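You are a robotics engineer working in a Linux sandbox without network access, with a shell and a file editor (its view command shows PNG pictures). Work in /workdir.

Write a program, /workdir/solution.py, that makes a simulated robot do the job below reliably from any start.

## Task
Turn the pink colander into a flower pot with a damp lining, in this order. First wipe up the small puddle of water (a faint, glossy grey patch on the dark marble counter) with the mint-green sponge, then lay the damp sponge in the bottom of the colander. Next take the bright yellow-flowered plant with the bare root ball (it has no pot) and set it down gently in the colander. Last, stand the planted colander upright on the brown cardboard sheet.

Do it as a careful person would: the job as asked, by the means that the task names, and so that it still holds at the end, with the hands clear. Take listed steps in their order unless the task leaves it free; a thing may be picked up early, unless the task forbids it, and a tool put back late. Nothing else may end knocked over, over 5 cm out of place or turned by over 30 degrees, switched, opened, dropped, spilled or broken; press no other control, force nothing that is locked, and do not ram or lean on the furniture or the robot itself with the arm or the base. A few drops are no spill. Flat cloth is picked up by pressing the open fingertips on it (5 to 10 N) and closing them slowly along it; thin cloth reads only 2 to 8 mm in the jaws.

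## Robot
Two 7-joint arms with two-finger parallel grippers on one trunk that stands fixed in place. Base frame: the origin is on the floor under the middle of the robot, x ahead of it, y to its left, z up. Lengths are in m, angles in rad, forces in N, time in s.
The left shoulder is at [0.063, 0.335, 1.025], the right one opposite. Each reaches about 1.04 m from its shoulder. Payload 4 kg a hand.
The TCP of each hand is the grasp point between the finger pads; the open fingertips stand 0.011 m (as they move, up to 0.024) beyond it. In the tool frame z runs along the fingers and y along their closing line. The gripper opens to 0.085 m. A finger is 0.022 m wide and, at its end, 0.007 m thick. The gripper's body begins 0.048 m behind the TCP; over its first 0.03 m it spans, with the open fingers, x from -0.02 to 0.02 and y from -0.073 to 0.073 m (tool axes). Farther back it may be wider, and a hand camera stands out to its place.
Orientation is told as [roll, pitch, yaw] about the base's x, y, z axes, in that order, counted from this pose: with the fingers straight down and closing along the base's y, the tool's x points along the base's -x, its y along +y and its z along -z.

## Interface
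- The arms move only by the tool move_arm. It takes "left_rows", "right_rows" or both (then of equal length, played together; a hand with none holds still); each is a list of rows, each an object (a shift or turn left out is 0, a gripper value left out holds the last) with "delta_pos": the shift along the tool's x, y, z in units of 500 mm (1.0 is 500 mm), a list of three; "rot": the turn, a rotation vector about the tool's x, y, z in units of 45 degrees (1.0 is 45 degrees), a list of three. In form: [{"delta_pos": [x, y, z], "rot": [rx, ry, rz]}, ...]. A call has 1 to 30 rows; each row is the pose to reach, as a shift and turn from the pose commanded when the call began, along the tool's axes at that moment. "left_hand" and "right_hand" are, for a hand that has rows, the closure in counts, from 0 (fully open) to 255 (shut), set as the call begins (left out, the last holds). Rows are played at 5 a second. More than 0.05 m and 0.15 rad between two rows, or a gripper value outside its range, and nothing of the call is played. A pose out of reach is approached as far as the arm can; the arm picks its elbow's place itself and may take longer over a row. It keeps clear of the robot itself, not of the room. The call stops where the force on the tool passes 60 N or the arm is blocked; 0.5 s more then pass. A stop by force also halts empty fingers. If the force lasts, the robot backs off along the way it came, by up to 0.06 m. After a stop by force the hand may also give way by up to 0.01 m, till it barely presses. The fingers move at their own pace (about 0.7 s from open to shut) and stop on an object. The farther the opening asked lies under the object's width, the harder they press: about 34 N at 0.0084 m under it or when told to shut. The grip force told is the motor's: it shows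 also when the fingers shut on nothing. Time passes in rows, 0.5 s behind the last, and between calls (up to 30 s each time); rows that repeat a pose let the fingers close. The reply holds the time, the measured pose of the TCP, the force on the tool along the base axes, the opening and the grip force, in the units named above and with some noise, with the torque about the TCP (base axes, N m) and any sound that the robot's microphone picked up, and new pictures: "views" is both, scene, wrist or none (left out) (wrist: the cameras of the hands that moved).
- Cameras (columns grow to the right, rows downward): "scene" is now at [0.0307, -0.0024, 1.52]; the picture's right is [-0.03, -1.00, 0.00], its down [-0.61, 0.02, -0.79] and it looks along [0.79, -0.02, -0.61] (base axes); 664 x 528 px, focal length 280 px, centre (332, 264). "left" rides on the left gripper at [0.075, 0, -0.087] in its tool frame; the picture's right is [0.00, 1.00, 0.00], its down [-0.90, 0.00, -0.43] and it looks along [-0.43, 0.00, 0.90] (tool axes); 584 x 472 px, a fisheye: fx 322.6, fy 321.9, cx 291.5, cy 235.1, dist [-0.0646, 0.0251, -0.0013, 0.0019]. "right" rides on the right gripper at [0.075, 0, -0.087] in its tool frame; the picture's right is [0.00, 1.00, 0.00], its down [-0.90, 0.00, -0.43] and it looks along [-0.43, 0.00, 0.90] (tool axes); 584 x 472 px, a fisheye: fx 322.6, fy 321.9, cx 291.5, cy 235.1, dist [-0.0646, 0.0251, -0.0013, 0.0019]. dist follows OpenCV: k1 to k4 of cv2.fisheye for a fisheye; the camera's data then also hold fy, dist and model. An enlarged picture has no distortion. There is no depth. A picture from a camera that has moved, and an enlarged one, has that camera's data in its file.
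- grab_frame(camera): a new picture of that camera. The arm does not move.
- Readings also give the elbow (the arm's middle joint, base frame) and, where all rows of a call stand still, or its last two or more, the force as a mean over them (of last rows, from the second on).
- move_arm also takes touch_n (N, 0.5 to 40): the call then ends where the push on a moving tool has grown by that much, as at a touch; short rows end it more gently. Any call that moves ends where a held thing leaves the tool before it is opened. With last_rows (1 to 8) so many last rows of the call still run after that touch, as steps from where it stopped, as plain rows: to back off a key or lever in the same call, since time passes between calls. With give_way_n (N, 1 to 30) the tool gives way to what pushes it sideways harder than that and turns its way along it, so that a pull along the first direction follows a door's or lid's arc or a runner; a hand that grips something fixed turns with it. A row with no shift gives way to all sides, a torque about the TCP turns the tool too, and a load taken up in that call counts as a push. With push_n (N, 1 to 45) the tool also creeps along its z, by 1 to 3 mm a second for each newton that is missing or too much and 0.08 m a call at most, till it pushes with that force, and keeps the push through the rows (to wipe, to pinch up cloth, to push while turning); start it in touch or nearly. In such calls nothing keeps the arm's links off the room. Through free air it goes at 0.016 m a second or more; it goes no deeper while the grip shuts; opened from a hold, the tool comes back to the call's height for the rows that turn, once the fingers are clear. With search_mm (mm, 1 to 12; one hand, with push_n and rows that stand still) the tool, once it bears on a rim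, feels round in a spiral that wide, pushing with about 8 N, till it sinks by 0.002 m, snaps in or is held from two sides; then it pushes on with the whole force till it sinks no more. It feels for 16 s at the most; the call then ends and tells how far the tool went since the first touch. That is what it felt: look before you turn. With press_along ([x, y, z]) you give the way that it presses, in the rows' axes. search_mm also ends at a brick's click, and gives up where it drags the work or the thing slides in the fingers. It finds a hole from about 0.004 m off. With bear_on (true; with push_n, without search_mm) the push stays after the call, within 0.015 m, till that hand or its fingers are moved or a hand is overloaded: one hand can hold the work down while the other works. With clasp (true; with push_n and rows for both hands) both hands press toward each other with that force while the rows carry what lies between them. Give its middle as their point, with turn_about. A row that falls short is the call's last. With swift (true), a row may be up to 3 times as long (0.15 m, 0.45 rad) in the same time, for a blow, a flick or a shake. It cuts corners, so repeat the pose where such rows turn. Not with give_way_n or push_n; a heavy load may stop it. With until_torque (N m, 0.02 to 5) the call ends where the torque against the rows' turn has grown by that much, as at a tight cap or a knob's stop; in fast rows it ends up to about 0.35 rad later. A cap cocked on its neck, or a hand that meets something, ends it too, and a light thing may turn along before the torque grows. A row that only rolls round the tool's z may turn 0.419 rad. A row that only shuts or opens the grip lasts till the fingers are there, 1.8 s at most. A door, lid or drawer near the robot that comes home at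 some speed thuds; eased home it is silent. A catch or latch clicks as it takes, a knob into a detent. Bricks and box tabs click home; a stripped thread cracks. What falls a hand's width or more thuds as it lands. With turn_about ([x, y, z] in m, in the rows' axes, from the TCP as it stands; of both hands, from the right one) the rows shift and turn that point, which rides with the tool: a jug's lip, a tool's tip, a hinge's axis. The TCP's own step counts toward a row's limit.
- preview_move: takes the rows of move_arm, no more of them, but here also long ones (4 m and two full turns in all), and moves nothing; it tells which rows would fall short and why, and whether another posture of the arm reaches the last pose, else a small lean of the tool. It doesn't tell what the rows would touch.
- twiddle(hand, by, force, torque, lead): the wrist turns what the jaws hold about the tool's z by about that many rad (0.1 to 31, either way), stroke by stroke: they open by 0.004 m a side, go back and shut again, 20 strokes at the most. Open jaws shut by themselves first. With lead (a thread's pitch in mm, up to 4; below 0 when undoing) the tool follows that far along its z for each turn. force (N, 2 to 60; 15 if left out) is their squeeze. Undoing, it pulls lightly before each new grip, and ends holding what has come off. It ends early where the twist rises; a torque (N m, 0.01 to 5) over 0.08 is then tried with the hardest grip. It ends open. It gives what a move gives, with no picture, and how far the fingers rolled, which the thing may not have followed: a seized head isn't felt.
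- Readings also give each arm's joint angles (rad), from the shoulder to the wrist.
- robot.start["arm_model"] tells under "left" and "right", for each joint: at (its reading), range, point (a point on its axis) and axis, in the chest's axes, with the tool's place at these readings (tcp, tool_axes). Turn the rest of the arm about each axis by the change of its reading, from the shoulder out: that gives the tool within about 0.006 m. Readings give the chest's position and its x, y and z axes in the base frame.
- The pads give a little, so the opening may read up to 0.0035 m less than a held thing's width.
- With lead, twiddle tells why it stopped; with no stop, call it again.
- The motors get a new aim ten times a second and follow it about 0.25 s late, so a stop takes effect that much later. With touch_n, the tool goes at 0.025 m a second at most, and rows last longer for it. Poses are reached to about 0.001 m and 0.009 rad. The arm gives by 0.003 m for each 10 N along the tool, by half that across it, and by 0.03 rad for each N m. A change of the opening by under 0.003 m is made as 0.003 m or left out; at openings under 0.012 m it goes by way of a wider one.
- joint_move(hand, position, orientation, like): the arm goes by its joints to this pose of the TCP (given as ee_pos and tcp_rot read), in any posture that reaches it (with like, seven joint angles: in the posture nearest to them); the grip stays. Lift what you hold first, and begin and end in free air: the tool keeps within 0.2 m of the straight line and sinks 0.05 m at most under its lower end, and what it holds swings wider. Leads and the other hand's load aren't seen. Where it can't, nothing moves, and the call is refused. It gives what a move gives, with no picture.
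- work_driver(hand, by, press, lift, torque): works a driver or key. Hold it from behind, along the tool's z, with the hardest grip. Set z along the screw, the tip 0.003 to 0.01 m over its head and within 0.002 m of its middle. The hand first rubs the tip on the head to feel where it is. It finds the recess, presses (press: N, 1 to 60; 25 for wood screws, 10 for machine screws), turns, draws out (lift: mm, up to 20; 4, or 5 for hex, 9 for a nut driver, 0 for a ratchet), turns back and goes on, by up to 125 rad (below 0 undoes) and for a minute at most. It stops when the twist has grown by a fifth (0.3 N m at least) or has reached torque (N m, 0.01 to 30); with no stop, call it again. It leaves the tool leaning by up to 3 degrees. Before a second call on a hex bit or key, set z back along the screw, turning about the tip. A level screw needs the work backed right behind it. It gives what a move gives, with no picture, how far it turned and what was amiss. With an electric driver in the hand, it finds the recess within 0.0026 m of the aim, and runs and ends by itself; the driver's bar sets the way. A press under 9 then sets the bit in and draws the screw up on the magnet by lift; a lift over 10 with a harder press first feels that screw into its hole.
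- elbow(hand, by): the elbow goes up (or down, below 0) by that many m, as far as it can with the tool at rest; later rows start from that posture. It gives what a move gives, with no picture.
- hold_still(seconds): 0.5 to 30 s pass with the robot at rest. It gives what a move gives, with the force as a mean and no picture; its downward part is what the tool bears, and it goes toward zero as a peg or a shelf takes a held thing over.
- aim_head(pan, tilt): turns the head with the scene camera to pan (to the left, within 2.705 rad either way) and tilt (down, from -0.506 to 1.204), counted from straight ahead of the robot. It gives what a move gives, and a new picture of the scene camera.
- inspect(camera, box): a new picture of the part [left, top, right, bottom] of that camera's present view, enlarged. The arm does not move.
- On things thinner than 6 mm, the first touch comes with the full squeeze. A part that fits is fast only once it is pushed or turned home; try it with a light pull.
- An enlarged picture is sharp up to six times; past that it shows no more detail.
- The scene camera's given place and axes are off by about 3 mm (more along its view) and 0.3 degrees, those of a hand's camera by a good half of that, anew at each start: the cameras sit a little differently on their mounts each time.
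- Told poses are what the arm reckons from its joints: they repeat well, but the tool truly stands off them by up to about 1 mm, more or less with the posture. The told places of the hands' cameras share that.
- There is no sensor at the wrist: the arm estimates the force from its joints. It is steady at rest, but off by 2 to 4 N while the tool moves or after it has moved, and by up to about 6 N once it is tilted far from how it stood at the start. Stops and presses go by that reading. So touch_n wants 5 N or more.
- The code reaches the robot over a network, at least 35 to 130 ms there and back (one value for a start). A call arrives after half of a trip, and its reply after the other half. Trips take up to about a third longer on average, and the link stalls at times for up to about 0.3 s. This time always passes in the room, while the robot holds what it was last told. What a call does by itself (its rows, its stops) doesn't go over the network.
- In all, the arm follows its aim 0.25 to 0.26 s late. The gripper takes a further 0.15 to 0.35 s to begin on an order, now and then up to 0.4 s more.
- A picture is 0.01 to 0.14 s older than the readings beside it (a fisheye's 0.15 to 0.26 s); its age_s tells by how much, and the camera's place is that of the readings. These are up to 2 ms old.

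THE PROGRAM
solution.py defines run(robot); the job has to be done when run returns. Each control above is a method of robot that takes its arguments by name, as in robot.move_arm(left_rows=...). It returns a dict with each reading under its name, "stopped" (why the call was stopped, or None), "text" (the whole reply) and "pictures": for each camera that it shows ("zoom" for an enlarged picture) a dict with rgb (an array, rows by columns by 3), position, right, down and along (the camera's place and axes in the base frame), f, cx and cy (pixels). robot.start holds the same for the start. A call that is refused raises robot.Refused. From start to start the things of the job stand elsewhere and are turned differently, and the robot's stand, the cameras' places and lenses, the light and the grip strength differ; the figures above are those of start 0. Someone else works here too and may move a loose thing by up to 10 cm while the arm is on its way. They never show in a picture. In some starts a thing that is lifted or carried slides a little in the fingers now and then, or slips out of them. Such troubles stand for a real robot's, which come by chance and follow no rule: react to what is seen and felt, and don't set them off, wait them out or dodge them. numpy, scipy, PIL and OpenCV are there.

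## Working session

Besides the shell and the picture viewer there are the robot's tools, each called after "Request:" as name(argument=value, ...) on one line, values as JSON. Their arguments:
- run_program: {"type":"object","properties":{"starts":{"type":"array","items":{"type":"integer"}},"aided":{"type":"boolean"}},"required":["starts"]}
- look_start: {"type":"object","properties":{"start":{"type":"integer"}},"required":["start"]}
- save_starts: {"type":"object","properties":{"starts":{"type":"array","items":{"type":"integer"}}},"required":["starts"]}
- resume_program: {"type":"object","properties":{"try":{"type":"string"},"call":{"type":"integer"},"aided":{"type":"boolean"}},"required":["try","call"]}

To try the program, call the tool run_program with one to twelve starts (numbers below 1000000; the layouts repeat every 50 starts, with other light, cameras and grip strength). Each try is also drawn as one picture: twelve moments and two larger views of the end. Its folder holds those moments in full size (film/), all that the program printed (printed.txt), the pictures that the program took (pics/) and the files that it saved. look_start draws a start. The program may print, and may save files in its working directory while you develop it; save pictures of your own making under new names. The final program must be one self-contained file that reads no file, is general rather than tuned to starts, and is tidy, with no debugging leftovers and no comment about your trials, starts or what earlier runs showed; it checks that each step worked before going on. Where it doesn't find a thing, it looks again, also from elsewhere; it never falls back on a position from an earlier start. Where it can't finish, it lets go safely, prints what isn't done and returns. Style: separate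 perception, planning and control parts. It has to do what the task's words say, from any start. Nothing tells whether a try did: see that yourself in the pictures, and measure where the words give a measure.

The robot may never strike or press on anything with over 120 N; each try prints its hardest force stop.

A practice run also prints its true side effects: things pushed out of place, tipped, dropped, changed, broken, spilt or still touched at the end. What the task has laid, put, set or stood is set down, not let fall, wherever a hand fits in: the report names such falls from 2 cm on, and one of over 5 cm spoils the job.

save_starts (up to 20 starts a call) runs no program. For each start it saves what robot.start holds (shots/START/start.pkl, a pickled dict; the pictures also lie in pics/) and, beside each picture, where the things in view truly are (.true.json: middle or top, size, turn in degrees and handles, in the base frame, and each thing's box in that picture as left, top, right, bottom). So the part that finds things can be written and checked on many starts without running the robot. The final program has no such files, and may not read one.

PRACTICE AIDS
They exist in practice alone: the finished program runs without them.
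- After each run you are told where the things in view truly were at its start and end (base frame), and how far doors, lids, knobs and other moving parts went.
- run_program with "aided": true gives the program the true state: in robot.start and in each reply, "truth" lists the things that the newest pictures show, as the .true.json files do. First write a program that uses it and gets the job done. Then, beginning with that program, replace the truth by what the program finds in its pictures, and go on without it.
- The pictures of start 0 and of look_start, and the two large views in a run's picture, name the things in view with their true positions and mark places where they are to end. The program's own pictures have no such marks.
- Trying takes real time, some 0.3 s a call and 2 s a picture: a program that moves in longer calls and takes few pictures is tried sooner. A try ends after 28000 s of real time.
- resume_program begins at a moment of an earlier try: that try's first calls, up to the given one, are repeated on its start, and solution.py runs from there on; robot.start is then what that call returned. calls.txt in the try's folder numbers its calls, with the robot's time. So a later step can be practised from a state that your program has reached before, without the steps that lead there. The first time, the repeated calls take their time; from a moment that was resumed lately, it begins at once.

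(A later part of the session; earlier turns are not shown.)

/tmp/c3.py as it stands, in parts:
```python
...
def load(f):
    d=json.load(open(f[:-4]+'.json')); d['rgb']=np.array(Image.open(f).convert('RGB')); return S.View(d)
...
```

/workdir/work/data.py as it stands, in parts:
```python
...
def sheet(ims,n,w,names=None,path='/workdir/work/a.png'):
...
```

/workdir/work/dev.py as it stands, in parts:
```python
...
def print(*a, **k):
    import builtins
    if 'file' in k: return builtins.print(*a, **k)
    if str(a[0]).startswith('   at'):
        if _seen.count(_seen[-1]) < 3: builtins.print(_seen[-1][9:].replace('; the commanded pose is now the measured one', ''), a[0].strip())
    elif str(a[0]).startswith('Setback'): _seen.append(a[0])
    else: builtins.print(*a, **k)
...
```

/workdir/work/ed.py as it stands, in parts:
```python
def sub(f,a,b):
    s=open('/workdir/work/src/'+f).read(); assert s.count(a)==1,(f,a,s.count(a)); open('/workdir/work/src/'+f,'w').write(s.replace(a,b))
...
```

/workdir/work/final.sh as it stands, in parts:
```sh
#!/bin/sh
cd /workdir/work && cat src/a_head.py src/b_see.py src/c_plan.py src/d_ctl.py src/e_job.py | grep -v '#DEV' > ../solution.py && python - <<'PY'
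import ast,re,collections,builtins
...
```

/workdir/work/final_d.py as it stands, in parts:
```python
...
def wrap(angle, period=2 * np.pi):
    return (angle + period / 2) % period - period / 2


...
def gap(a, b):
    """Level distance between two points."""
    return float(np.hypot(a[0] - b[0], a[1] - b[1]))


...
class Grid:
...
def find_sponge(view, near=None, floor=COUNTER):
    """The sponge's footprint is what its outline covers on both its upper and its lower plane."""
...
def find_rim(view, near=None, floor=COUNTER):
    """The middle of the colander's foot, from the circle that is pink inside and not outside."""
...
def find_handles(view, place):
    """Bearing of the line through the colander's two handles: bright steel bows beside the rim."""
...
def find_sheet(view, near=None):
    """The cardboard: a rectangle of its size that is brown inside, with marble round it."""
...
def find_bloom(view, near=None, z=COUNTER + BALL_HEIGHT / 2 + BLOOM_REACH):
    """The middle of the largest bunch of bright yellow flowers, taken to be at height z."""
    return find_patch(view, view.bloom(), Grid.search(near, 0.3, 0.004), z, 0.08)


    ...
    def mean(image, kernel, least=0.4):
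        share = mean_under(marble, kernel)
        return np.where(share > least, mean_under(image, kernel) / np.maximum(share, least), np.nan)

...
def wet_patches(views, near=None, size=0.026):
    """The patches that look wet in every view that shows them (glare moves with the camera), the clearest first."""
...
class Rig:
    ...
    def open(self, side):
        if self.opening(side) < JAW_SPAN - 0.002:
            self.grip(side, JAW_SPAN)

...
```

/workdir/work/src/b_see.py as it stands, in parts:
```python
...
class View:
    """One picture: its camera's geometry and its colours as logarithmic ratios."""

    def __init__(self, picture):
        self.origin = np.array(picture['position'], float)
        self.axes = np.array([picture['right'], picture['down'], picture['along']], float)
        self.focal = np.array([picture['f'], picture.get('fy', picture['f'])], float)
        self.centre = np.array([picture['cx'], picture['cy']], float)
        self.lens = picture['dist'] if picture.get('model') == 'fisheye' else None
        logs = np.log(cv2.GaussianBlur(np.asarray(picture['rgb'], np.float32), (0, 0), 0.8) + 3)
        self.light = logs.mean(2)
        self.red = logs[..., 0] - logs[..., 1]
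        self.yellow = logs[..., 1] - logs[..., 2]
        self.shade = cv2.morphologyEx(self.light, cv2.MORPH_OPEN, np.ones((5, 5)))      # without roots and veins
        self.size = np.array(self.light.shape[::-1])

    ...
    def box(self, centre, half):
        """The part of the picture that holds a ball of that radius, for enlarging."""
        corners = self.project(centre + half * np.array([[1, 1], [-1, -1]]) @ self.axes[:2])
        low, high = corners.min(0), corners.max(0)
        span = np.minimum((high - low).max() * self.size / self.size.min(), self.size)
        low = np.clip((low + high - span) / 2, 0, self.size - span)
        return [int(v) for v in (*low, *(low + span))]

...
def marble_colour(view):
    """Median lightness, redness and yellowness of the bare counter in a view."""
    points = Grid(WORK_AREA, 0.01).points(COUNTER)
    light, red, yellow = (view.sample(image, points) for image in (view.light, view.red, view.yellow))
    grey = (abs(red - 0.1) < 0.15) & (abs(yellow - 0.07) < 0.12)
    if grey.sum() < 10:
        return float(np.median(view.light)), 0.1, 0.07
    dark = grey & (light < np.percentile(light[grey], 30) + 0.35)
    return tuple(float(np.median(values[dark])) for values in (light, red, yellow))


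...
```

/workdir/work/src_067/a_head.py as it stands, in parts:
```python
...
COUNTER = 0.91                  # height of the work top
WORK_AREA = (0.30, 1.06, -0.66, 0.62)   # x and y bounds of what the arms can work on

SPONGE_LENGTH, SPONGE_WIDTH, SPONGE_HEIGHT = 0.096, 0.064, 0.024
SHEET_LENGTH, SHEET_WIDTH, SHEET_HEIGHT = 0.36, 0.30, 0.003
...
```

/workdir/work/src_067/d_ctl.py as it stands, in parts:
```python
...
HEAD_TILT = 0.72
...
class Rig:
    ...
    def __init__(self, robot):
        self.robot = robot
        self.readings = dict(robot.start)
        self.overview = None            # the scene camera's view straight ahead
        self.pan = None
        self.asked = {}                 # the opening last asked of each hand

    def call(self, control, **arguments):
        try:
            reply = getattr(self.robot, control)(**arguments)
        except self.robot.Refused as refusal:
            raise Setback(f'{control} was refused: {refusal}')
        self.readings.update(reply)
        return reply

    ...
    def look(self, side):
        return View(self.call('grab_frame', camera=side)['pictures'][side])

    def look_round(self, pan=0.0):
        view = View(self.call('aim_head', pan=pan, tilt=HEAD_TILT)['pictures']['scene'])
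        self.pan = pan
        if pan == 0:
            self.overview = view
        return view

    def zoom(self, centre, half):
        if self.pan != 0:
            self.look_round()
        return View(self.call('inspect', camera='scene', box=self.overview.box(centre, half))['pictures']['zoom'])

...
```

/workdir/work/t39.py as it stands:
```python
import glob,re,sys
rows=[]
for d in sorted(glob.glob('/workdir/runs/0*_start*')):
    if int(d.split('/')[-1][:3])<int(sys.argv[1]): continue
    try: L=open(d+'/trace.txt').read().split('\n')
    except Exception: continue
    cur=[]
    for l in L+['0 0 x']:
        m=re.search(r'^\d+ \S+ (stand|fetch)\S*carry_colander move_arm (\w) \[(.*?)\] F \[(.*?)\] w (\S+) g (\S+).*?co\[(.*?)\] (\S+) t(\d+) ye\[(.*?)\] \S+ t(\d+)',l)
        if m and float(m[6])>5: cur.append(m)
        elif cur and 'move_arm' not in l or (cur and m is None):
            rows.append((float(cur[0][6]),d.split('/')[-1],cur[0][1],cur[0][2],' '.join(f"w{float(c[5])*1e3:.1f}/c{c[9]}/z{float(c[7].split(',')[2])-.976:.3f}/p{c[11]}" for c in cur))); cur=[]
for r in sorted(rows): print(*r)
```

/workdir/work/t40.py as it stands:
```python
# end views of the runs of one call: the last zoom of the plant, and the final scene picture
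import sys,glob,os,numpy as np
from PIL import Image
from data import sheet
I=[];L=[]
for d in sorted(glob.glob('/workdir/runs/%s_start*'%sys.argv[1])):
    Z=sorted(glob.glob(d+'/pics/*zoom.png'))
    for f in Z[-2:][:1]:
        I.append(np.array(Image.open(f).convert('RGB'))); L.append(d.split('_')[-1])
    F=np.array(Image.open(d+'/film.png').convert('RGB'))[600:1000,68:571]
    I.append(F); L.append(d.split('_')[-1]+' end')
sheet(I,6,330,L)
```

```bash
cd /workdir/work && cat > /tmp/c4.py <<'E'
import pickle,numpy as np,collections
R=pickle.load(open('/tmp/cast.pkl','rb')); np.set_printoptions(linewidth=200,suppress=True,precision=3)
G=collections.defaultdict(list)
for e in R: G[e['s'],'scene' if e['cam']=='zoom' else e['cam']].append(e)
for grp in (['scene'],['left','right']):
    print('==',grp)
    for name in ('m','mint','pink','leaf','bloom'):
        X=[];Y=[];Z=[];K=[]
        for (s,c),L in G.items():
            if c not in grp: continue
            st=[e for e in L if '/000_' in e['f']][0]
            V=[e[name][:3] for e in L if name in e and e is not st and e[name][3]>(300 if name=='m' or c!='scene' else 100)]
            if not V: continue
            X.append(st['m'][:3]); Y.append(np.median(V,0)); K.append((s,c)); Z.append(st['m'][3])
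        X=np.array(X);Y=np.array(Y)
        for k,n in ((1,'red'),(2,'yellow')):
            a,b=np.polyfit(X[:,k],Y[:,k],1); r=Y[:,k]-X[:,k]
            print(name,n,len(X),'mean %.3f sd %.3f range %.3f %.3f | slope %.2f | minus cast: mean %.3f sd %.3f range %.3f %.3f'%(Y[:,k].mean(),Y[:,k].std(),Y[:,k].min(),Y[:,k].max(),a,r.mean(),r.std(),r.min(),r.max()),K[r.argmin()],K[r.argmax()],min(Z))
E
python /tmp/c4.py
```

```text
== ['scene']
m red 103 mean 0.094 sd 0.031 range 0.033 0.243 | slope 0.96 | minus cast: mean 0.010 sd 0.002 range 0.005 0.016 (62, 'scene') (68, 'scene') 4720
m yellow 103 mean 0.070 sd 0.025 range -0.002 0.162 | slope 0.98 | minus cast: mean 0.011 sd 0.003 range 0.005 0.020 (112, 'scene') (68, 'scene') 4720
mint red 103 mean -0.388 sd 0.030 range -0.441 -0.235 | slope 0.88 | minus cast: mean -0.471 sd 0.011 range -0.517 -0.454 (247, 'scene') (51, 'scene') 4720
mint yellow 103 mean 0.140 sd 0.025 range 0.074 0.227 | slope 0.92 | minus cast: mean 0.081 sd 0.007 range 0.062 0.098 (5, 'scene') (64, 'scene') 4720
pink red 103 mean 0.170 sd 0.029 range 0.115 0.308 | slope 0.87 | minus cast: mean 0.087 sd 0.006 range 0.071 0.105 (62, 'scene') (247, 'scene') 4720
pink yellow 103 mean -0.057 sd 0.022 range -0.124 0.026 | slope 0.86 | minus cast: mean -0.116 sd 0.006 range -0.130 -0.101 (37, 'scene') (51, 'scene') 4720
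leaf red 103 mean -0.557 sd 0.035 range -0.631 -0.408 | slope 1.01 | minus cast: mean -0.641 sd 0.012 range -0.674 -0.617 (242, 'scene') (20, 'scene') 4720
leaf yellow 103 mean 0.577 sd 0.028 range 0.511 0.651 | slope 0.90 | minus cast: mean 0.518 sd 0.015 range 0.483 0.551 (239, 'scene') (303, 'scene') 4720
bloom red 103 mean 0.223 sd 0.029 range 0.163 0.354 | slope 0.88 | minus cast: mean 0.139 sd 0.007 range 0.117 0.159 (62, 'scene') (66, 'scene') 4720
bloom yellow 103 mean 1.293 sd 0.040 range 1.182 1.412 | slope 0.92 | minus cast: mean 1.234 sd 0.033 range 1.149 1.326 (248, 'scene') (303, 'scene') 4720
== ['left', 'right']
m red 189 mean 0.080 sd 0.034 range -0.014 0.279 | slope 0.91 | minus cast: mean 0.012 sd 0.014 range -0.037 0.047 (34, 'left') (115, 'left') 2613
m yellow 189 mean 0.046 sd 0.031 range -0.044 0.158 | slope 0.82 | minus cast: mean 0.012 sd 0.023 range -0.059 0.062 (307, 'left') (115, 'left') 2613
mint red 179 mean -0.378 sd 0.049 range -0.471 -0.186 | slope 0.78 | minus cast: mean -0.445 sd 0.042 range -0.504 -0.259 (15, 'right') (26, 'right') 2613
mint yellow 179 mean 0.123 sd 0.025 range 0.028 0.232 | slope 0.74 | minus cast: mean 0.090 sd 0.017 range 0.057 0.135 (112, 'right') (33, 'left') 2613
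pink red 189 mean 0.166 sd 0.028 range 0.101 0.344 | slope 0.75 | minus cast: mean 0.098 sd 0.015 range 0.050 0.128 (24, 'left') (33, 'left') 2613
pink yellow 189 mean -0.062 sd 0.022 range -0.140 0.032 | slope 0.74 | minus cast: mean -0.096 sd 0.013 range -0.136 -0.066 (24, 'left') (33, 'left') 2613
leaf red 189 mean -0.561 sd 0.079 range -0.715 -0.319 | slope 1.08 | minus cast: mean -0.629 sd 0.070 range -0.757 -0.436 (11, 'right') (68, 'left') 2613
leaf yellow 189 mean 0.996 sd 0.149 range 0.575 1.337 | slope -0.07 | minus cast: mean 0.962 sd 0.152 range 0.490 1.245 (247, 'right') (64, 'right') 2613
bloom red 188 mean 0.204 sd 0.030 range 0.124 0.385 | slope 0.80 | minus cast: mean 0.137 sd 0.014 range 0.079 0.166 (29, 'left') (10, 'left') 2613
bloom yellow 188 mean 1.289 sd 0.042 range 1.120 1.428 | slope 0.62 | minus cast: mean 1.255 sd 0.040 range 1.107 1.388 (1, 'left') (118, 'right') 2613
```

```bash
cd /workdir/work && cat > /tmp/c5.py <<'E'
import pickle,numpy as np,collections,sys
sys.path.insert(0,'/workdir/work')
from data import sheet
from PIL import Image
R=pickle.load(open('/tmp/cast.pkl','rb')); np.set_printoptions(linewidth=200,suppress=True,precision=3)
C={(e['s'],e['cam']):np.array(e['m'][1:3])-[0.075,0.045] for e in R if '/000_' in e['f']}
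L=[]
for e in R:
    c='scene' if e['cam']=='zoom' else e['cam']
    if 'mint' in e and e['mint'][3]>3000 and c!='scene':
        L.append((e['mint'][1]-C[e['s'],c][0],e['mint'][2]-C[e['s'],c][1],e['mint'][0],e['mint'][3],e['f']))
L.sort(reverse=True); print(len(L), np.percentile([l[0] for l in L],[1,10,50,90,99]), np.percentile([l[1] for l in L],[0,1,10,50,90,99,100]))
for l in L[:24]: print(np.array(l[:4]),l[4][14:])
sheet([np.array(Image.open(l[4]).convert('RGB')) for l in L[:18]],6,320,[l[4][14:].replace('pics/','') for l in L[:18]])
E
python /tmp/c5.py
```

```text
1157 [-0.438 -0.424 -0.404 -0.364 -0.235] [0.093 0.1   0.108 0.129 0.167 0.2   0.227]
[  -0.124    0.226    4.461 5416.   ] 063_start2/pics/089_right.png
[  -0.125    0.215    4.317 4889.   ] 063_start2/pics/091_right.png
[  -0.14     0.227    4.721 5634.   ] 063_start2/pics/085_right.png
[  -0.181    0.196    4.506 3263.   ] 063_start2/pics/096_right.png
[  -0.187    0.14     4.488 4737.   ] 046_start19/pics/089_right.png
[  -0.187    0.147    4.34  4241.   ] 046_start19/pics/092_right.png
[  -0.187    0.122    4.5   3347.   ] 046_start19/pics/096_right.png
[  -0.19     0.158    4.497 4581.   ] 046_start19/pics/086_right.png
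[  -0.19     0.15     4.177 3724.   ] 072_start243/pics/146_right.png
[  -0.199    0.111    4.366 3179.   ] 073_start301/pics/089_right.png
[  -0.201    0.118    4.35  3658.   ] 046_start22/pics/093_right.png
[  -0.223    0.154    4.336 3915.   ] 055_start51/pics/161_right.png
[  -0.244    0.097    4.327 3521.   ] 051_start4/pics/194_right.png
[  -0.295    0.145    4.261 5663.   ] 050_start29/pics/137_right.png
[  -0.296    0.124    4.384 4081.   ] 050_start20/pics/135_left.png
[  -0.296    0.14     4.369 4448.   ] 045_start16/pics/132_left.png
[  -0.303    0.137    4.402 5333.   ] 050_start10/pics/136_left.png
[  -0.304    0.133    4.374 5626.   ] 055_start50/pics/167_right.png
[  -0.305    0.156    4.326 4143.   ] 055_start55/pics/170_right.png
[  -0.308    0.132    4.372 3865.   ] 046_start28/pics/129_left.png
[  -0.309    0.166    4.332 4307.   ] 061_start39/pics/105_right.png
[  -0.311    0.129    4.229 5669.   ] 045_start13/pics/155_left.png
[  -0.311    0.116    4.35  6910.   ] 054_start63/pics/135_left.png
[  -0.313    0.117    4.207 4162.   ] 054_start60/pics/179_left.png
```

View /workdir/work/a.png

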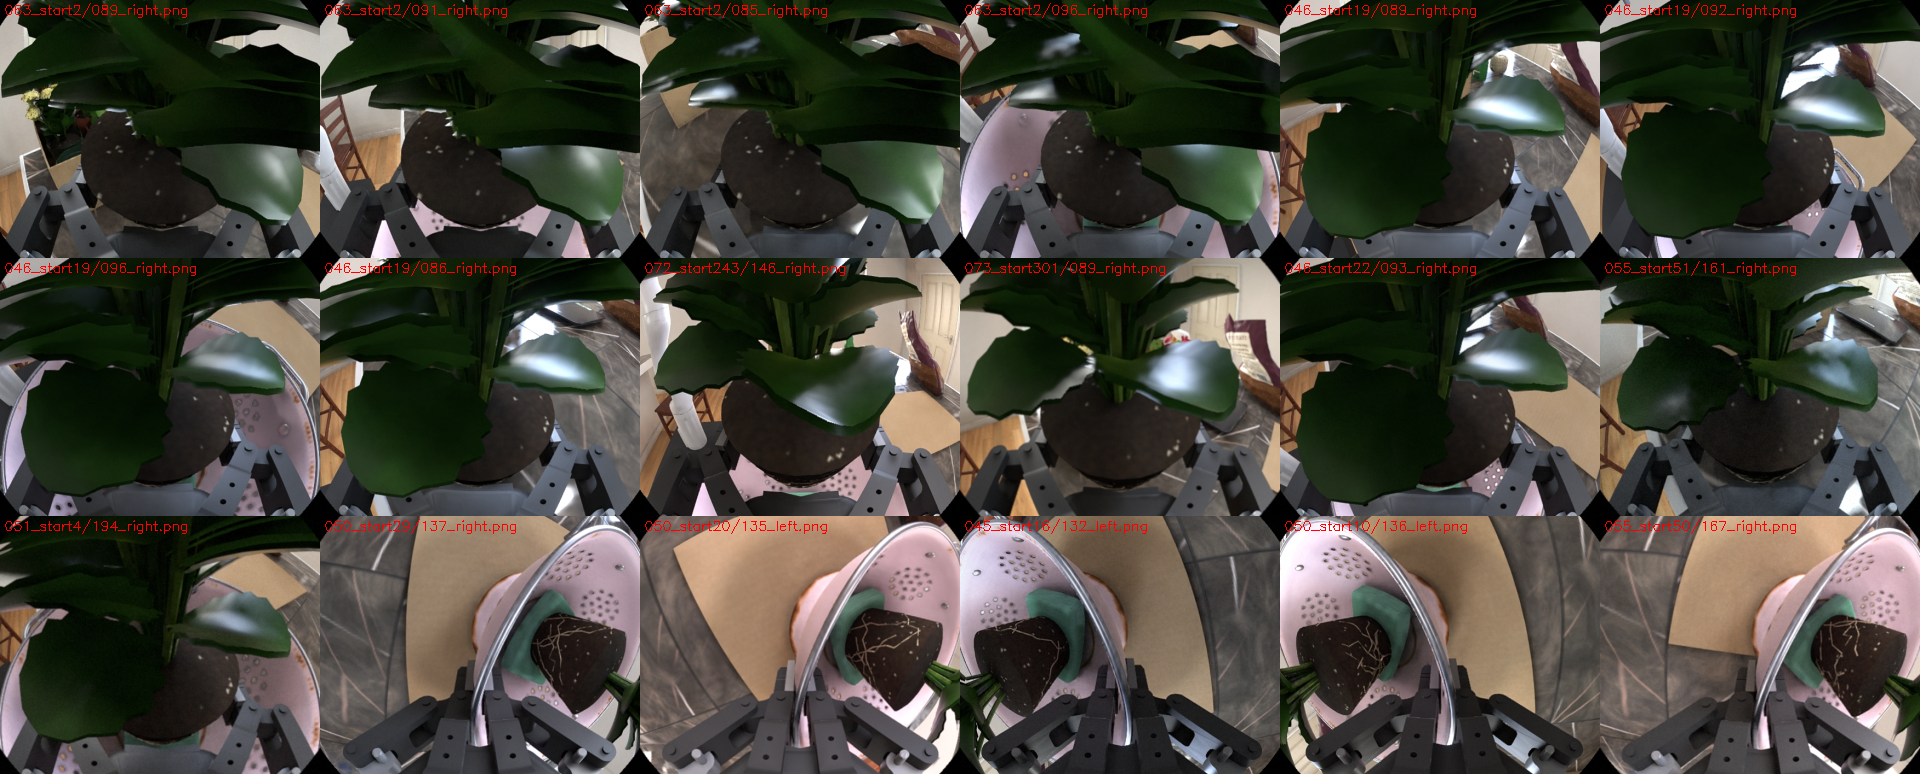

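```bash
cd /workdir/work && cp -r src src_073 && cat ed.py && cat > /tmp/e.py <<'E'
from ed import sub
sub('b_see.py','''    """One picture: its camera's geometry and its colours as logarithmic ratios."""

    def __init__(self, picture):''','''    """One picture: its camera's geometry, and its colours as logarithmic ratios without the camera's cast."""

    def __init__(self, picture, cast=(0.0, 0.0)):''')
sub('b_see.py','''        self.red = logs[..., 0] - logs[..., 1]
        self.yellow = logs[..., 1] - logs[..., 2]
''','''        self.red = logs[..., 0] - logs[..., 1] - np.float32(cast[0])
        self.yellow = logs[..., 1] - logs[..., 2] - np.float32(cast[1])
''')
sub('b_see.py','''        return float(np.median(view.light)), 0.1, 0.07
    dark = grey & (light < np.percentile(light[grey], 30) + 0.35)
    return tuple(float(np.median(values[dark])) for values in (light, red, yellow))
''','''        return float(np.median(view.light)), *MARBLE
    dark = grey & (light < np.percentile(light[grey], 30) + 0.35)
    return tuple(float(np.median(values[dark])) for values in (light, red, yellow))


def colour_cast(picture):
    """How much too red and too yellow a camera shows things, judged by the marble in one of its pictures."""
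    cast = np.zeros(2)
    for _ in range(3):
        cast += np.subtract(marble_colour(View(picture, cast))[1:], MARBLE)
    return cast
''')
sub('a_head.py','''WORK_AREA = (0.30, 1.06, -0.66, 0.62)   # x and y bounds of what the arms can work on
''','''WORK_AREA = (0.30, 1.06, -0.66, 0.62)   # x and y bounds of what the arms can work on
MARBLE = (0.075, 0.045)         # the counter's redness and yellowness
''')
sub('d_ctl.py','''        self.asked = {}                 # the opening last asked of each hand
''','''        self.asked = {}                 # the opening last asked of each hand
        self.casts = {camera: colour_cast(picture) for camera, picture in robot.start['pictures'].items()}
        self.casts = {**dict.fromkeys(['scene', 'left', 'right'], (0, 0)), **self.casts} #DEV
''')
sub('d_ctl.py','''        return View(self.call('grab_frame', camera=side)['pictures'][side])''','''        return View(self.call('grab_frame', camera=side)['pictures'][side], self.casts[side])''')
sub('d_ctl.py','''        view = View(self.call('aim_head', pan=pan, tilt=HEAD_TILT)['pictures']['scene'])''','''        view = View(self.call('aim_head', pan=pan, tilt=HEAD_TILT)['pictures']['scene'], self.casts['scene'])''')
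sub('d_ctl.py','''        return View(self.call('inspect', camera='scene', box=self.overview.box(centre, half))['pictures']['zoom'])''','''        reply = self.call('inspect', camera='scene', box=self.overview.box(centre, half))
        return View(reply['pictures']['zoom'], self.casts['scene'])''')
E
PYTHONPATH=. python /tmp/e.py && ./final.sh && python - <<'E'
import pickle
s=pickle.load(open('/workdir/shots/3/start.pkl','rb')); print(list(s['pictures']), list(s['pictures']['left']))
E
grep -n "\.red\|\.yellow\|red)\|red -" src/b_see.py
```

```text
def sub(f,a,b):
    s=open('/workdir/work/src/'+f).read(); assert s.count(a)==1,(f,a,s.count(a)); open('/workdir/work/src/'+f,'w').write(s.replace(a,b))
def between(f,a,b,new):
    s=open('/workdir/work/src/'+f).read(); assert s.count(a)==1,(f,a,s.count(a)); i=s.index(a); j=s.index(b,i+1) if b else len(s); open('/workdir/work/src/'+f,'w').write(s[:i]+new+s[j:])
undefined []
1711 lines
['scene', 'right', 'left'] ['position', 'right', 'down', 'along', 'f', 'cx', 'cy', 'fy', 'dist', 'model', 'age_s', 'rgb']
15:        self.red = logs[..., 0] - logs[..., 1] - np.float32(cast[0])
16:        self.yellow = logs[..., 1] - logs[..., 2] - np.float32(cast[1])
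57:        return (self.red < -0.2) & (self.yellow > -0.04) & (self.yellow < 0.33) & (self.light > 3.4)
60:        return (self.red - self.yellow > 0.14) & (self.yellow < 0.05) & (self.red < 0.42) & (self.light > 3.8)
63:        return (self.red < -0.15) & (self.yellow > 0.3)
66:        return (self.yellow > 0.8) & (self.red > 0.04) & (self.red < 0.42) & (self.light > 3.6)
122:    light, red, yellow = (view.sample(image, points) for image in (view.light, view.red, view.yellow))
123:    grey = (abs(red - 0.1) < 0.15) & (abs(yellow - 0.07) < 0.12)
210:    steel = (view.light > light + 0.2) & (abs(view.red - red + 0.06) < 0.09) & (view.yellow < yellow + 0.03)
228:    brown = (view.light > light + 0.3) & (abs(view.red - red - 0.07) < 0.08) & (abs(view.yellow - yellow - 0.17) < 0.09)
229:    marble = (view.light < light + 0.35) & (abs(view.red - red) < 0.12) & (abs(view.yellow - yellow) < 0.1)
315:    warm = cv2.GaussianBlur(view.red, (0, 0), 2) - red
452:    soil = cv2.erode((cv2.GaussianBlur(before.red, (0, 0), 3) > 0).astype(np.uint8), np.ones((11, 11)))
479:    plain = (abs(view.red - red) < 0.14) & (abs(view.yellow - yellow - 0.08) < 0.18) & (view.light > light - 0.6)
496:                          in zip((view.light, view.red, view.yellow), marble_colour(view)))
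497:    marble = (abs(light) < 0.45) & (abs(red + yellow) < 0.22) & (abs(red - yellow) < 0.09)
524:    score = np.nan_to_num(np.fmin.reduce([puddle_map(view, grid, size) for view in views]), nan=-1.0)
```

```bash
cd /workdir/work && cat > t47.py <<'E'
# finders with and without white balance on recorded pictures
import sys,glob,os; sys.path.insert(0,'/workdir'); sys.path.insert(0,'/workdir/work')
import json, numpy as np, solution as S
from PIL import Image
from multiprocessing import Pool
def pic(f):
    d=json.load(open(f[:-4]+'.json')); d['rgb']=np.array(Image.open(f).convert('RGB')); return d
def cmp(a,b):
    if a is None and b is None: return None
    if a is None: return 'gained'
    if b is None: return 'lost'
    g=lambda x: x.place if hasattr(x,'place') else x
    return round(1e3*S.gap(g(a),g(b)),1)
def one(d):
    C={c:S.colour_cast(pic(d+'/pics/000_%s.png'%c)) for c in ('scene','left','right')}; C['zoom']=C['scene']
    out=[]; F=sorted(glob.glob(d+'/pics/*.png'))[3:45]; rim=None
    for i,f in enumerate(F):
        c=f.split('_')[-1][:-4]; p=pic(f); V=S.View(p),S.View(p,C[c])
        r={}
        if c=='scene' and i==0:
            A=[S.find_rim(v) for v in V]; rim=A[1]; r['rim']=cmp(*A)
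            r['sheet']=cmp(*[S.find_sheet(v) for v in V]); r['sponge']=cmp(*[S.find_sponge(v) for v in V]); r['bloom']=cmp(*[S.find_bloom(v) for v in V])
            r['wet']=cmp(*[(S.wet_patches([v]) or [None])[0] for v in V])
        if c=='zoom' and i==1:
            A=[S.find_rim(v,rim) for v in V]; rim=A[1]; r['rimz']=cmp(*A)
            H=[S.find_handles(v,rim) for v in V]; r['handles']=None if H==[None,None] else 'gained' if H[0] is None else 'lost' if H[1] is None else round(abs(np.degrees(S.wrap(H[0]-H[1],np.pi))),1)
        if c in('left','right') and p['along'][2]<-0.8 and S.gap(p['position'],rim)<0.12:
            r['rimh']=cmp(*[S.find_rim(v,rim) for v in V]); r['lining']=cmp(*[S.find_sponge(v,rim,S.COUNTER+S.LINING_HEIGHT) for v in V])
        out+=[(k,x,f[14:]) for k,x in r.items() if x is not None]
    return out,C,d
if __name__=='__main__':
    D=sum([sorted(glob.glob('/workdir/runs/%s_start*'%q)) for q in sys.argv[1].split(',')],[])
    with Pool(2) as p: R=p.map(one,D)
    A=sum([r[0] for r in R],[])
    for k in sorted({a[0] for a in A}):
        N=sorted([(a[1],a[2]) for a in A if a[0]==k and not isinstance(a[1],str)])
        print(k,len(N),'median',N[len(N)//2][0],'worst',N[-2:],[a[1:] for a in A if a[0]==k and isinstance(a[1],str)])
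    print('largest casts',sorted([(round(float(abs(c).max()),3),r[2][14:],k) for r in R for k,c in r[1].items() if k!='zoom'])[-5:])
E
time python t47.py 061,067,072,073,054,055
```

```text
bloom 66 median 0.3 worst [(2.3, '054_start60/pics/007_scene.png'), (3.6, '055_start58/pics/007_scene.png')] []
handles 66 median 0.0 worst [(np.float64(0.0), '073_start311/pics/008_zoom.png'), (np.float64(1.0), '072_start246/pics/007_zoom.png')] []
lining 73 median 0.2 worst [(0.4, '072_start246/pics/056_right.png'), (0.5, '073_start310/pics/055_right.png')] [('gained', '073_start300/pics/056_right.png'), ('gained', '073_start300/pics/069_right.png'), ('gained', '073_start300/pics/078_right.png'), ('gained', '073_start300/pics/084_right.png'), ('gained', '073_start300/pics/094_right.png'), ('gained', '073_start300/pics/107_right.png'), ('gained', '073_start300/pics/116_right.png'), ('gained', '073_start300/pics/128_right.png'), ('gained', '073_start300/pics/137_right.png'), ('gained', '073_start300/pics/143_right.png')]
rim 66 median 1.0 worst [(4.3, '073_start307/pics/007_scene.png'), (5.6, '054_start62/pics/007_scene.png')] []
rimh 294 median 0.5 worst [(17.9, '073_start310/pics/096_right.png'), (21.4, '073_start310/pics/103_right.png')] [('gained', '061_start34/pics/099_right.png')]
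rimz 66 median 0.2 worst [(4.2, '054_start67/pics/007_zoom.png'), (7.0, '054_start62/pics/008_zoom.png')] []
sheet 66 median 0.1 worst [(0.6, '061_start36/pics/006_scene.png'), (0.7, '072_start247/pics/007_scene.png')] []
sponge 66 median 0.4 worst [(0.9, '072_start243/pics/006_scene.png'), (1.2, '072_start238/pics/007_scene.png')] []
wet 66 median 0.0 worst [(0.5, '072_start247/pics/007_scene.png'), (1.3, '067_start47/pics/007_scene.png')] []
largest casts [(0.093, '061_start37', 'scene'), (0.106, '055_start51', 'right'), (0.113, '055_start58', 'right'), (0.167, '054_start62', 'scene'), (0.205, '073_start300', 'right')]
real	2m15.222s
user	3m50.563s
sys	0m12.712s
```

```bash
cd /workdir/work && python t40.py 073 && python t39.py 54 | cut -c1-230
```

```text
16.0 063_start52 stand l w3.2/c2/z0.002/p6 w4.7/c2/z0.002/p3 w5.8/c1/z0.022/p6 w5.8/c2/z0.034/p6 w6.5/c1/z0.033/p5 w6.5/c2/z0.035/p6 w8.6/c3/z0.007/p3
16.3 065_start52 stand l w3.2/c2/z0.002/p6 w4.7/c2/z0.002/p3 w6.1/c2/z0.022/p6 w6.1/c2/z0.037/p7 w6.1/c2/z0.067/p7 w11.5/c23/z0.026/p56 w14.0/c4/z0.052/p38 w14.0/c3/z0.023/p38 w14.0/c3/z0.024/p38 w16.6/c8/z0.010/p44 w16.6/c14/z0.0
16.4 066_start52 stand l w3.2/c1/z0.002/p6 w4.3/c1/z0.002/p3 w6.5/c1/z0.018/p3 w6.5/c2/z0.034/p5 w6.5/c2/z0.064/p5 w11.5/c23/z0.022/p56 w13.3/c1/z0.065/p34 w13.3/c3/z0.048/p31 w13.3/c3/z0.047/p31 w13.7/c3/z0.050/p31 w13.7/c3/z0.05
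16.6 055_start52 stand l w3.6/c0/z0.004/p3 w6.1/c2/z0.021/p1 w6.1/c3/z0.013/p1
16.9 064_start2 stand l w3.2/c2/z0.002/p6 w4.8/c1/z0.002/p2 w5.6/c2/z0.024/p4 w5.6/c2/z0.036/p4 w5.6/c2/z0.067/p4 w9.6/c21/z0.027/p52 w11.6/c1/z0.062/p32 w11.6/c1/z0.034/p31 w11.6/c1/z0.035/p31 w11.6/c1/z0.037/p30 w11.6/c1/z0.038/
17.1 063_start2 stand l w3.2/c1/z0.002/p5 w4.8/c1/z0.002/p2 w5.2/c3/z0.024/p8 w5.2/c2/z0.035/p8 w5.2/c2/z0.037/p8 w5.2/c2/z0.035/p8 w5.2/c2/z0.022/p8
17.2 064_start2 stand l w3.2/c2/z0.002/p4 w4.4/c1/z0.002/p1 w5.2/c1/z0.023/p4 w5.2/c2/z0.037/p4 w5.2/c2/z0.038/p4 w5.2/c2/z0.037/p4 w5.2/c2/z0.039/p4
17.5 055_start52 stand l w4.3/c1/z0.001/p5 w6.1/c1/z0.016/p3 w7.9/c4/z0.009/p10 w8.6/c5/z0.010/p8
17.6 065_start52 fetch l w4.3/c1/z0.002/p37 w6.1/c2/z0.003/p39 w11.9/c6/z0.011/p43 w11.9/c1/z0.035/p37 w11.9/c1/z0.034/p37 w11.9/c1/z0.031/p37 w13.3/c2/z0.024/p39
17.7 066_start52 fetch l w4.7/c0/z0.004/p36 w6.8/c2/z0.006/p38 w11.5/c6/z0.016/p41 w11.5/c1/z0.043/p36 w12.2/c1/z0.042/p36 w12.2/c2/z0.044/p36 w13.0/c1/z0.042/p36
17.9 065_start52 stand l w4.7/c1/z0.005/p5 w6.1/c1/z0.006/p3 w11.5/c6/z0.011/p44 w14.4/c1/z0.032/p37 w14.4/c1/z0.031/p37 w14.4/c2/z0.030/p37 w14.4/c2/z0.029/p37
18.2 065_start52 stand l w4.7/c1/z0.001/p4 w6.1/c1/z0.002/p3 w6.5/c3/z0.024/p6 w6.8/c2/z0.037/p5 w7.2/c2/z0.036/p5 w7.6/c1/z0.037/p5 w7.9/c1/z0.039/p5
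18.4 055_start54 stand l w3.2/c1/z0.002/p7 w4.8/c1/z0.017/p6 w4.8/c1/z0.018/p6 w4.8/c1/z0.017/p6
18.7 054_start62 stand l w3.9/c1/z0.001/p7 w5.3/c1/z0.014/p8 w5.6/c1/z0.019/p8
19.3 064_start2 fetch l w4.8/c0/z0.004/p32 w5.6/c3/z0.007/p34 w11.2/c7/z0.014/p39 w11.6/c0/z0.041/p31 w11.6/c1/z0.040/p31 w11.6/c1/z0.039/p31 w11.6/c1/z0.039/p31
20.0 063_start62 stand l w4.5/c0/z0.001/p4 w5.3/c1/z0.004/p5 w5.6/c2/z0.024/p3 w5.6/c2/z0.035/p3 w5.9/c1/z0.036/p3 w5.9/c1/z0.035/p3 w5.9/c2/z0.023/p3
20.2 063_start25 stand l w4.9/c1/z0.001/p4 w5.3/c1/z0.008/p3 w5.3/c2/z0.021/p4 w5.3/c1/z0.035/p4 w5.6/c1/z0.035/p3 w5.6/c1/z0.036/p3 w5.6/c1/z0.025/p4
20.2 063_start54 stand l w4.8/c1/z0.002/p7 w4.8/c1/z0.004/p7 w5.2/c3/z0.024/p8 w5.2/c2/z0.035/p8 w5.2/c2/z0.036/p8 w5.2/c2/z0.035/p7 w5.2/c2/z0.023/p7
21.0 062_start33 stand l w3.5/c0/z0.001/p9 w4.1/c1/z0.022/p7
21.1 062_start33 stand l w9.2/c6/z0.010/p58 w8.9/c6/z0.010/p58
21.6 063_start33 stand l w4.3/c1/z0.001/p5 w4.3/c2/z0.012/p6 w4.3/c2/z0.020/p6 w4.3/c1/z0.034/p6 w4.3/c1/z0.036/p6 w4.3/c1/z0.035/p6 w4.3/c1/z0.022/p6
21.8 055_start55 stand r w3.5/c0/z0.000/p2 w3.5/c2/z0.020/p0 w3.5/c1/z0.024/p1
22.4 060_start112 stand l w4.4/c0/z0.000/p4 w4.7/c1/z0.019/p3 w4.4/c1/z0.013/p3 w4.4/c1/z0.011/p4
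22.5 055_start55 stand r w4.3/c1/z0.005/p1 w4.3/c1/z0.022/p2 w4.3/c1/z0.020/p2
23.0 056_start112 stand l w4.7/c1/z0.001/p1 w4.7/c2/z0.020/p2 w4.7/c1/z0.025/p2 w4.7/c1/z0.020/p1
25.0 054_start70 stand l w5.6/c0/z0.000/p4 w5.6/c1/z0.022/p4 w5.6/c1/z0.019/p4
25.4 055_start66 stand l w4.6/c1/z0.001/p5 w4.9/c1/z0.021/p5 w4.9/c2/z0.024/p5 w4.9/c1/z0.020/p5
25.9 054_start75 stand l w4.8/c1/z0.001/p2 w4.8/c2/z0.021/p3 w4.8/c2/z0.024/p3 w4.8/c2/z0.021/p3
26.7 060_start108 stand l w4.0/c1/z0.001/p8 w4.0/c1/z0.021/p8 w3.6/c2/z0.022/p8 w3.6/c1/z0.021/p8
27.2 054_start63 stand l w4.1/c0/z0.000/p2 w4.3/c1/z0.020/p2 w4.3/c1/z0.020/p2
27.5 055_start59 stand l w4.3/c1/z0.001/p3 w4.3/c2/z0.020/p3 w4.3/c2/z0.020/p4 w4.3/c1/z0.021/p2
28.8 054_start60 stand l w4.9/c1/z0.001/p4 w4.9/c2/z0.023/p4 w4.9/c2/z0.024/p4 w4.9/c1/z0.022/p4
29.9 054_start67 stand r w3.9/c0/z0.000/p5 w3.9/c1/z0.022/p6 w4.5/c1/z0.022/p6
30.2 071_start49 stand l w4.0/c1/z0.001/p4 w4.0/c1/z0.005/p4 w4.0/c2/z0.025/p3 w4.0/c1/z0.036/p3 w4.0/c1/z0.036/p3 w4.0/c1/z0.038/p4 w4.0/c1/z0.038/p3
30.4 068_start49 stand l w3.6/c1/z0.001/p3 w4.0/c1/z0.005/p4 w3.2/c3/z0.027/p6 w3.2/c2/z0.037/p5 w3.2/c2/z0.037/p5 w3.2/c1/z0.038/p4 w3.2/c1/z0.040/p4
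30.5 070_start49 stand l w4.0/c1/z0.001/p3 w4.3/c1/z0.004/p3 w4.3/c3/z0.026/p6 w4.3/c1/z0.036/p4 w4.3/c1/z0.038/p4 w3.2/c2/z0.039/p5 w3.2/c1/z0.039/p4
30.7 069_start49 stand l w4.3/c1/z0.001/p4 w4.3/c2/z0.011/p4 w4.3/c2/z0.021/p5 w4.3/c1/z0.036/p5 w4.9/c1/z0.037/p4 w4.9/c2/z0.040/p5 w4.9/c2/z0.040/p5
31.0 068_start49 fetch l w4.3/c0/z0.004/p37 w4.3/c1/z0.006/p37 w4.3/c2/z0.029/p36 w4.3/c1/z0.038/p36 w4.3/c1/z0.037/p37 w3.6/c1/z0.036/p37 w3.6/c1/z0.035/p37
31.0 068_start49 stand l w4.3/c1/z0.001/p4 w4.9/c2/z0.010/p4 w4.9/c2/z0.023/p4 w4.9/c2/z0.039/p4 w11.2/c7/z0.021/p41 w7.2/c8/z0.054/p34 w4.3/c6/z0.046/p36
32.6 055_start50 stand r w3.7/c0/z0.004/p2 w4.1/c1/z0.025/p2 w3.3/c2/z0.019/p3
32.8 060_start118 stand r w3.1/c0/z0.001/p4 w3.6/c2/z0.023/p5 w3.6/c2/z0.024/p4
32.9 055_start58 stand l w4.7/c0/z0.001/p5 w4.7/c2/z0.023/p6 w4.7/c2/z0.022/p6
33.2 055_start50 stand r w4.1/c0/z0.000/p3 w4.4/c2/z0.021/p4 w4.4/c1/z0.020/p3
33.4 056_start101 stand l w4.0/c1/z0.001/p4 w4.3/c1/z0.020/p3 w4.3/c1/z0.020/p3
34.2 054_start64 stand l w4.9/c1/z0.001/p6 w4.9/c2/z0.022/p7 w4.9/c2/z0.023/p7 w4.9/c1/z0.021/p7
34.8 060_start104 stand l w4.8/c1/z0.001/p4 w4.8/c2/z0.020/p5 w4.8/c1/z0.021/p4 w4.8/c1/z0.022/p4
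34.8 060_start122 stand l w4.4/c1/z0.001/p2 w4.4/c2/z0.021/p3 w4.8/c1/z0.022/p2 w4.8/c1/z0.020/p2
35.0 054_start61 stand l w4.8/c1/z0.001/p5 w4.8/c2/z0.021/p5 w4.8/c2/z0.024/p7 w4.8/c1/z0.020/p6
35.2 054_start76 stand r w4.9/c0/z0.000/p4 w4.9/c1/z0.022/p4 w4.9/c1/z0.022/p4
37.7 060_start115 stand l w4.3/c0/z0.000/p5 w4.3/c2/z0.023/p3 w4.7/c2/z0.023/p4
37.8 054_start65 stand l w4.8/c0/z0.001/p3 w4.8/c2/z0.022/p2 w4.4/c2/z0.024/p2
39.3 054_start53 stand l w4.8/c0/z0.000/p4 w5.1/c2/z0.022/p3 w5.1/c1/z0.022/p3 w5.1/c1/z0.021/p3
39.3 055_start51 stand l w4.0/c1/z0.001/p5 w4.0/c2/z0.020/p6 w4.0/c1/z0.018/p6
39.4 054_start78 stand l w3.2/c1/z0.001/p6 w3.6/c2/z0.022/p4 w3.6/c2/z0.022/p5
39.5 055_start51 stand l w3.6/c1/z0.001/p4 w3.6/c0/z0.012/p42 w3.2/c3/z0.026/p38 w3.2/c1/z0.013/p40
41.1 055_start51 fetch l w5.2/c0/z0.004/p41 w5.2/c2/z0.026/p40 w4.3/c2/z0.022/p40 w4.3/c1/z0.016/p40
42.4 055_start56 stand r w3.8/c1/z0.001/p3 w4.5/c2/z0.022/p5 w4.5/c2/z0.023/p4
43.0 055_start56 stand l w4.8/c0/z0.004/p3 w4.8/c2/z0.024/p4 w4.8/c2/z0.022/p3
```

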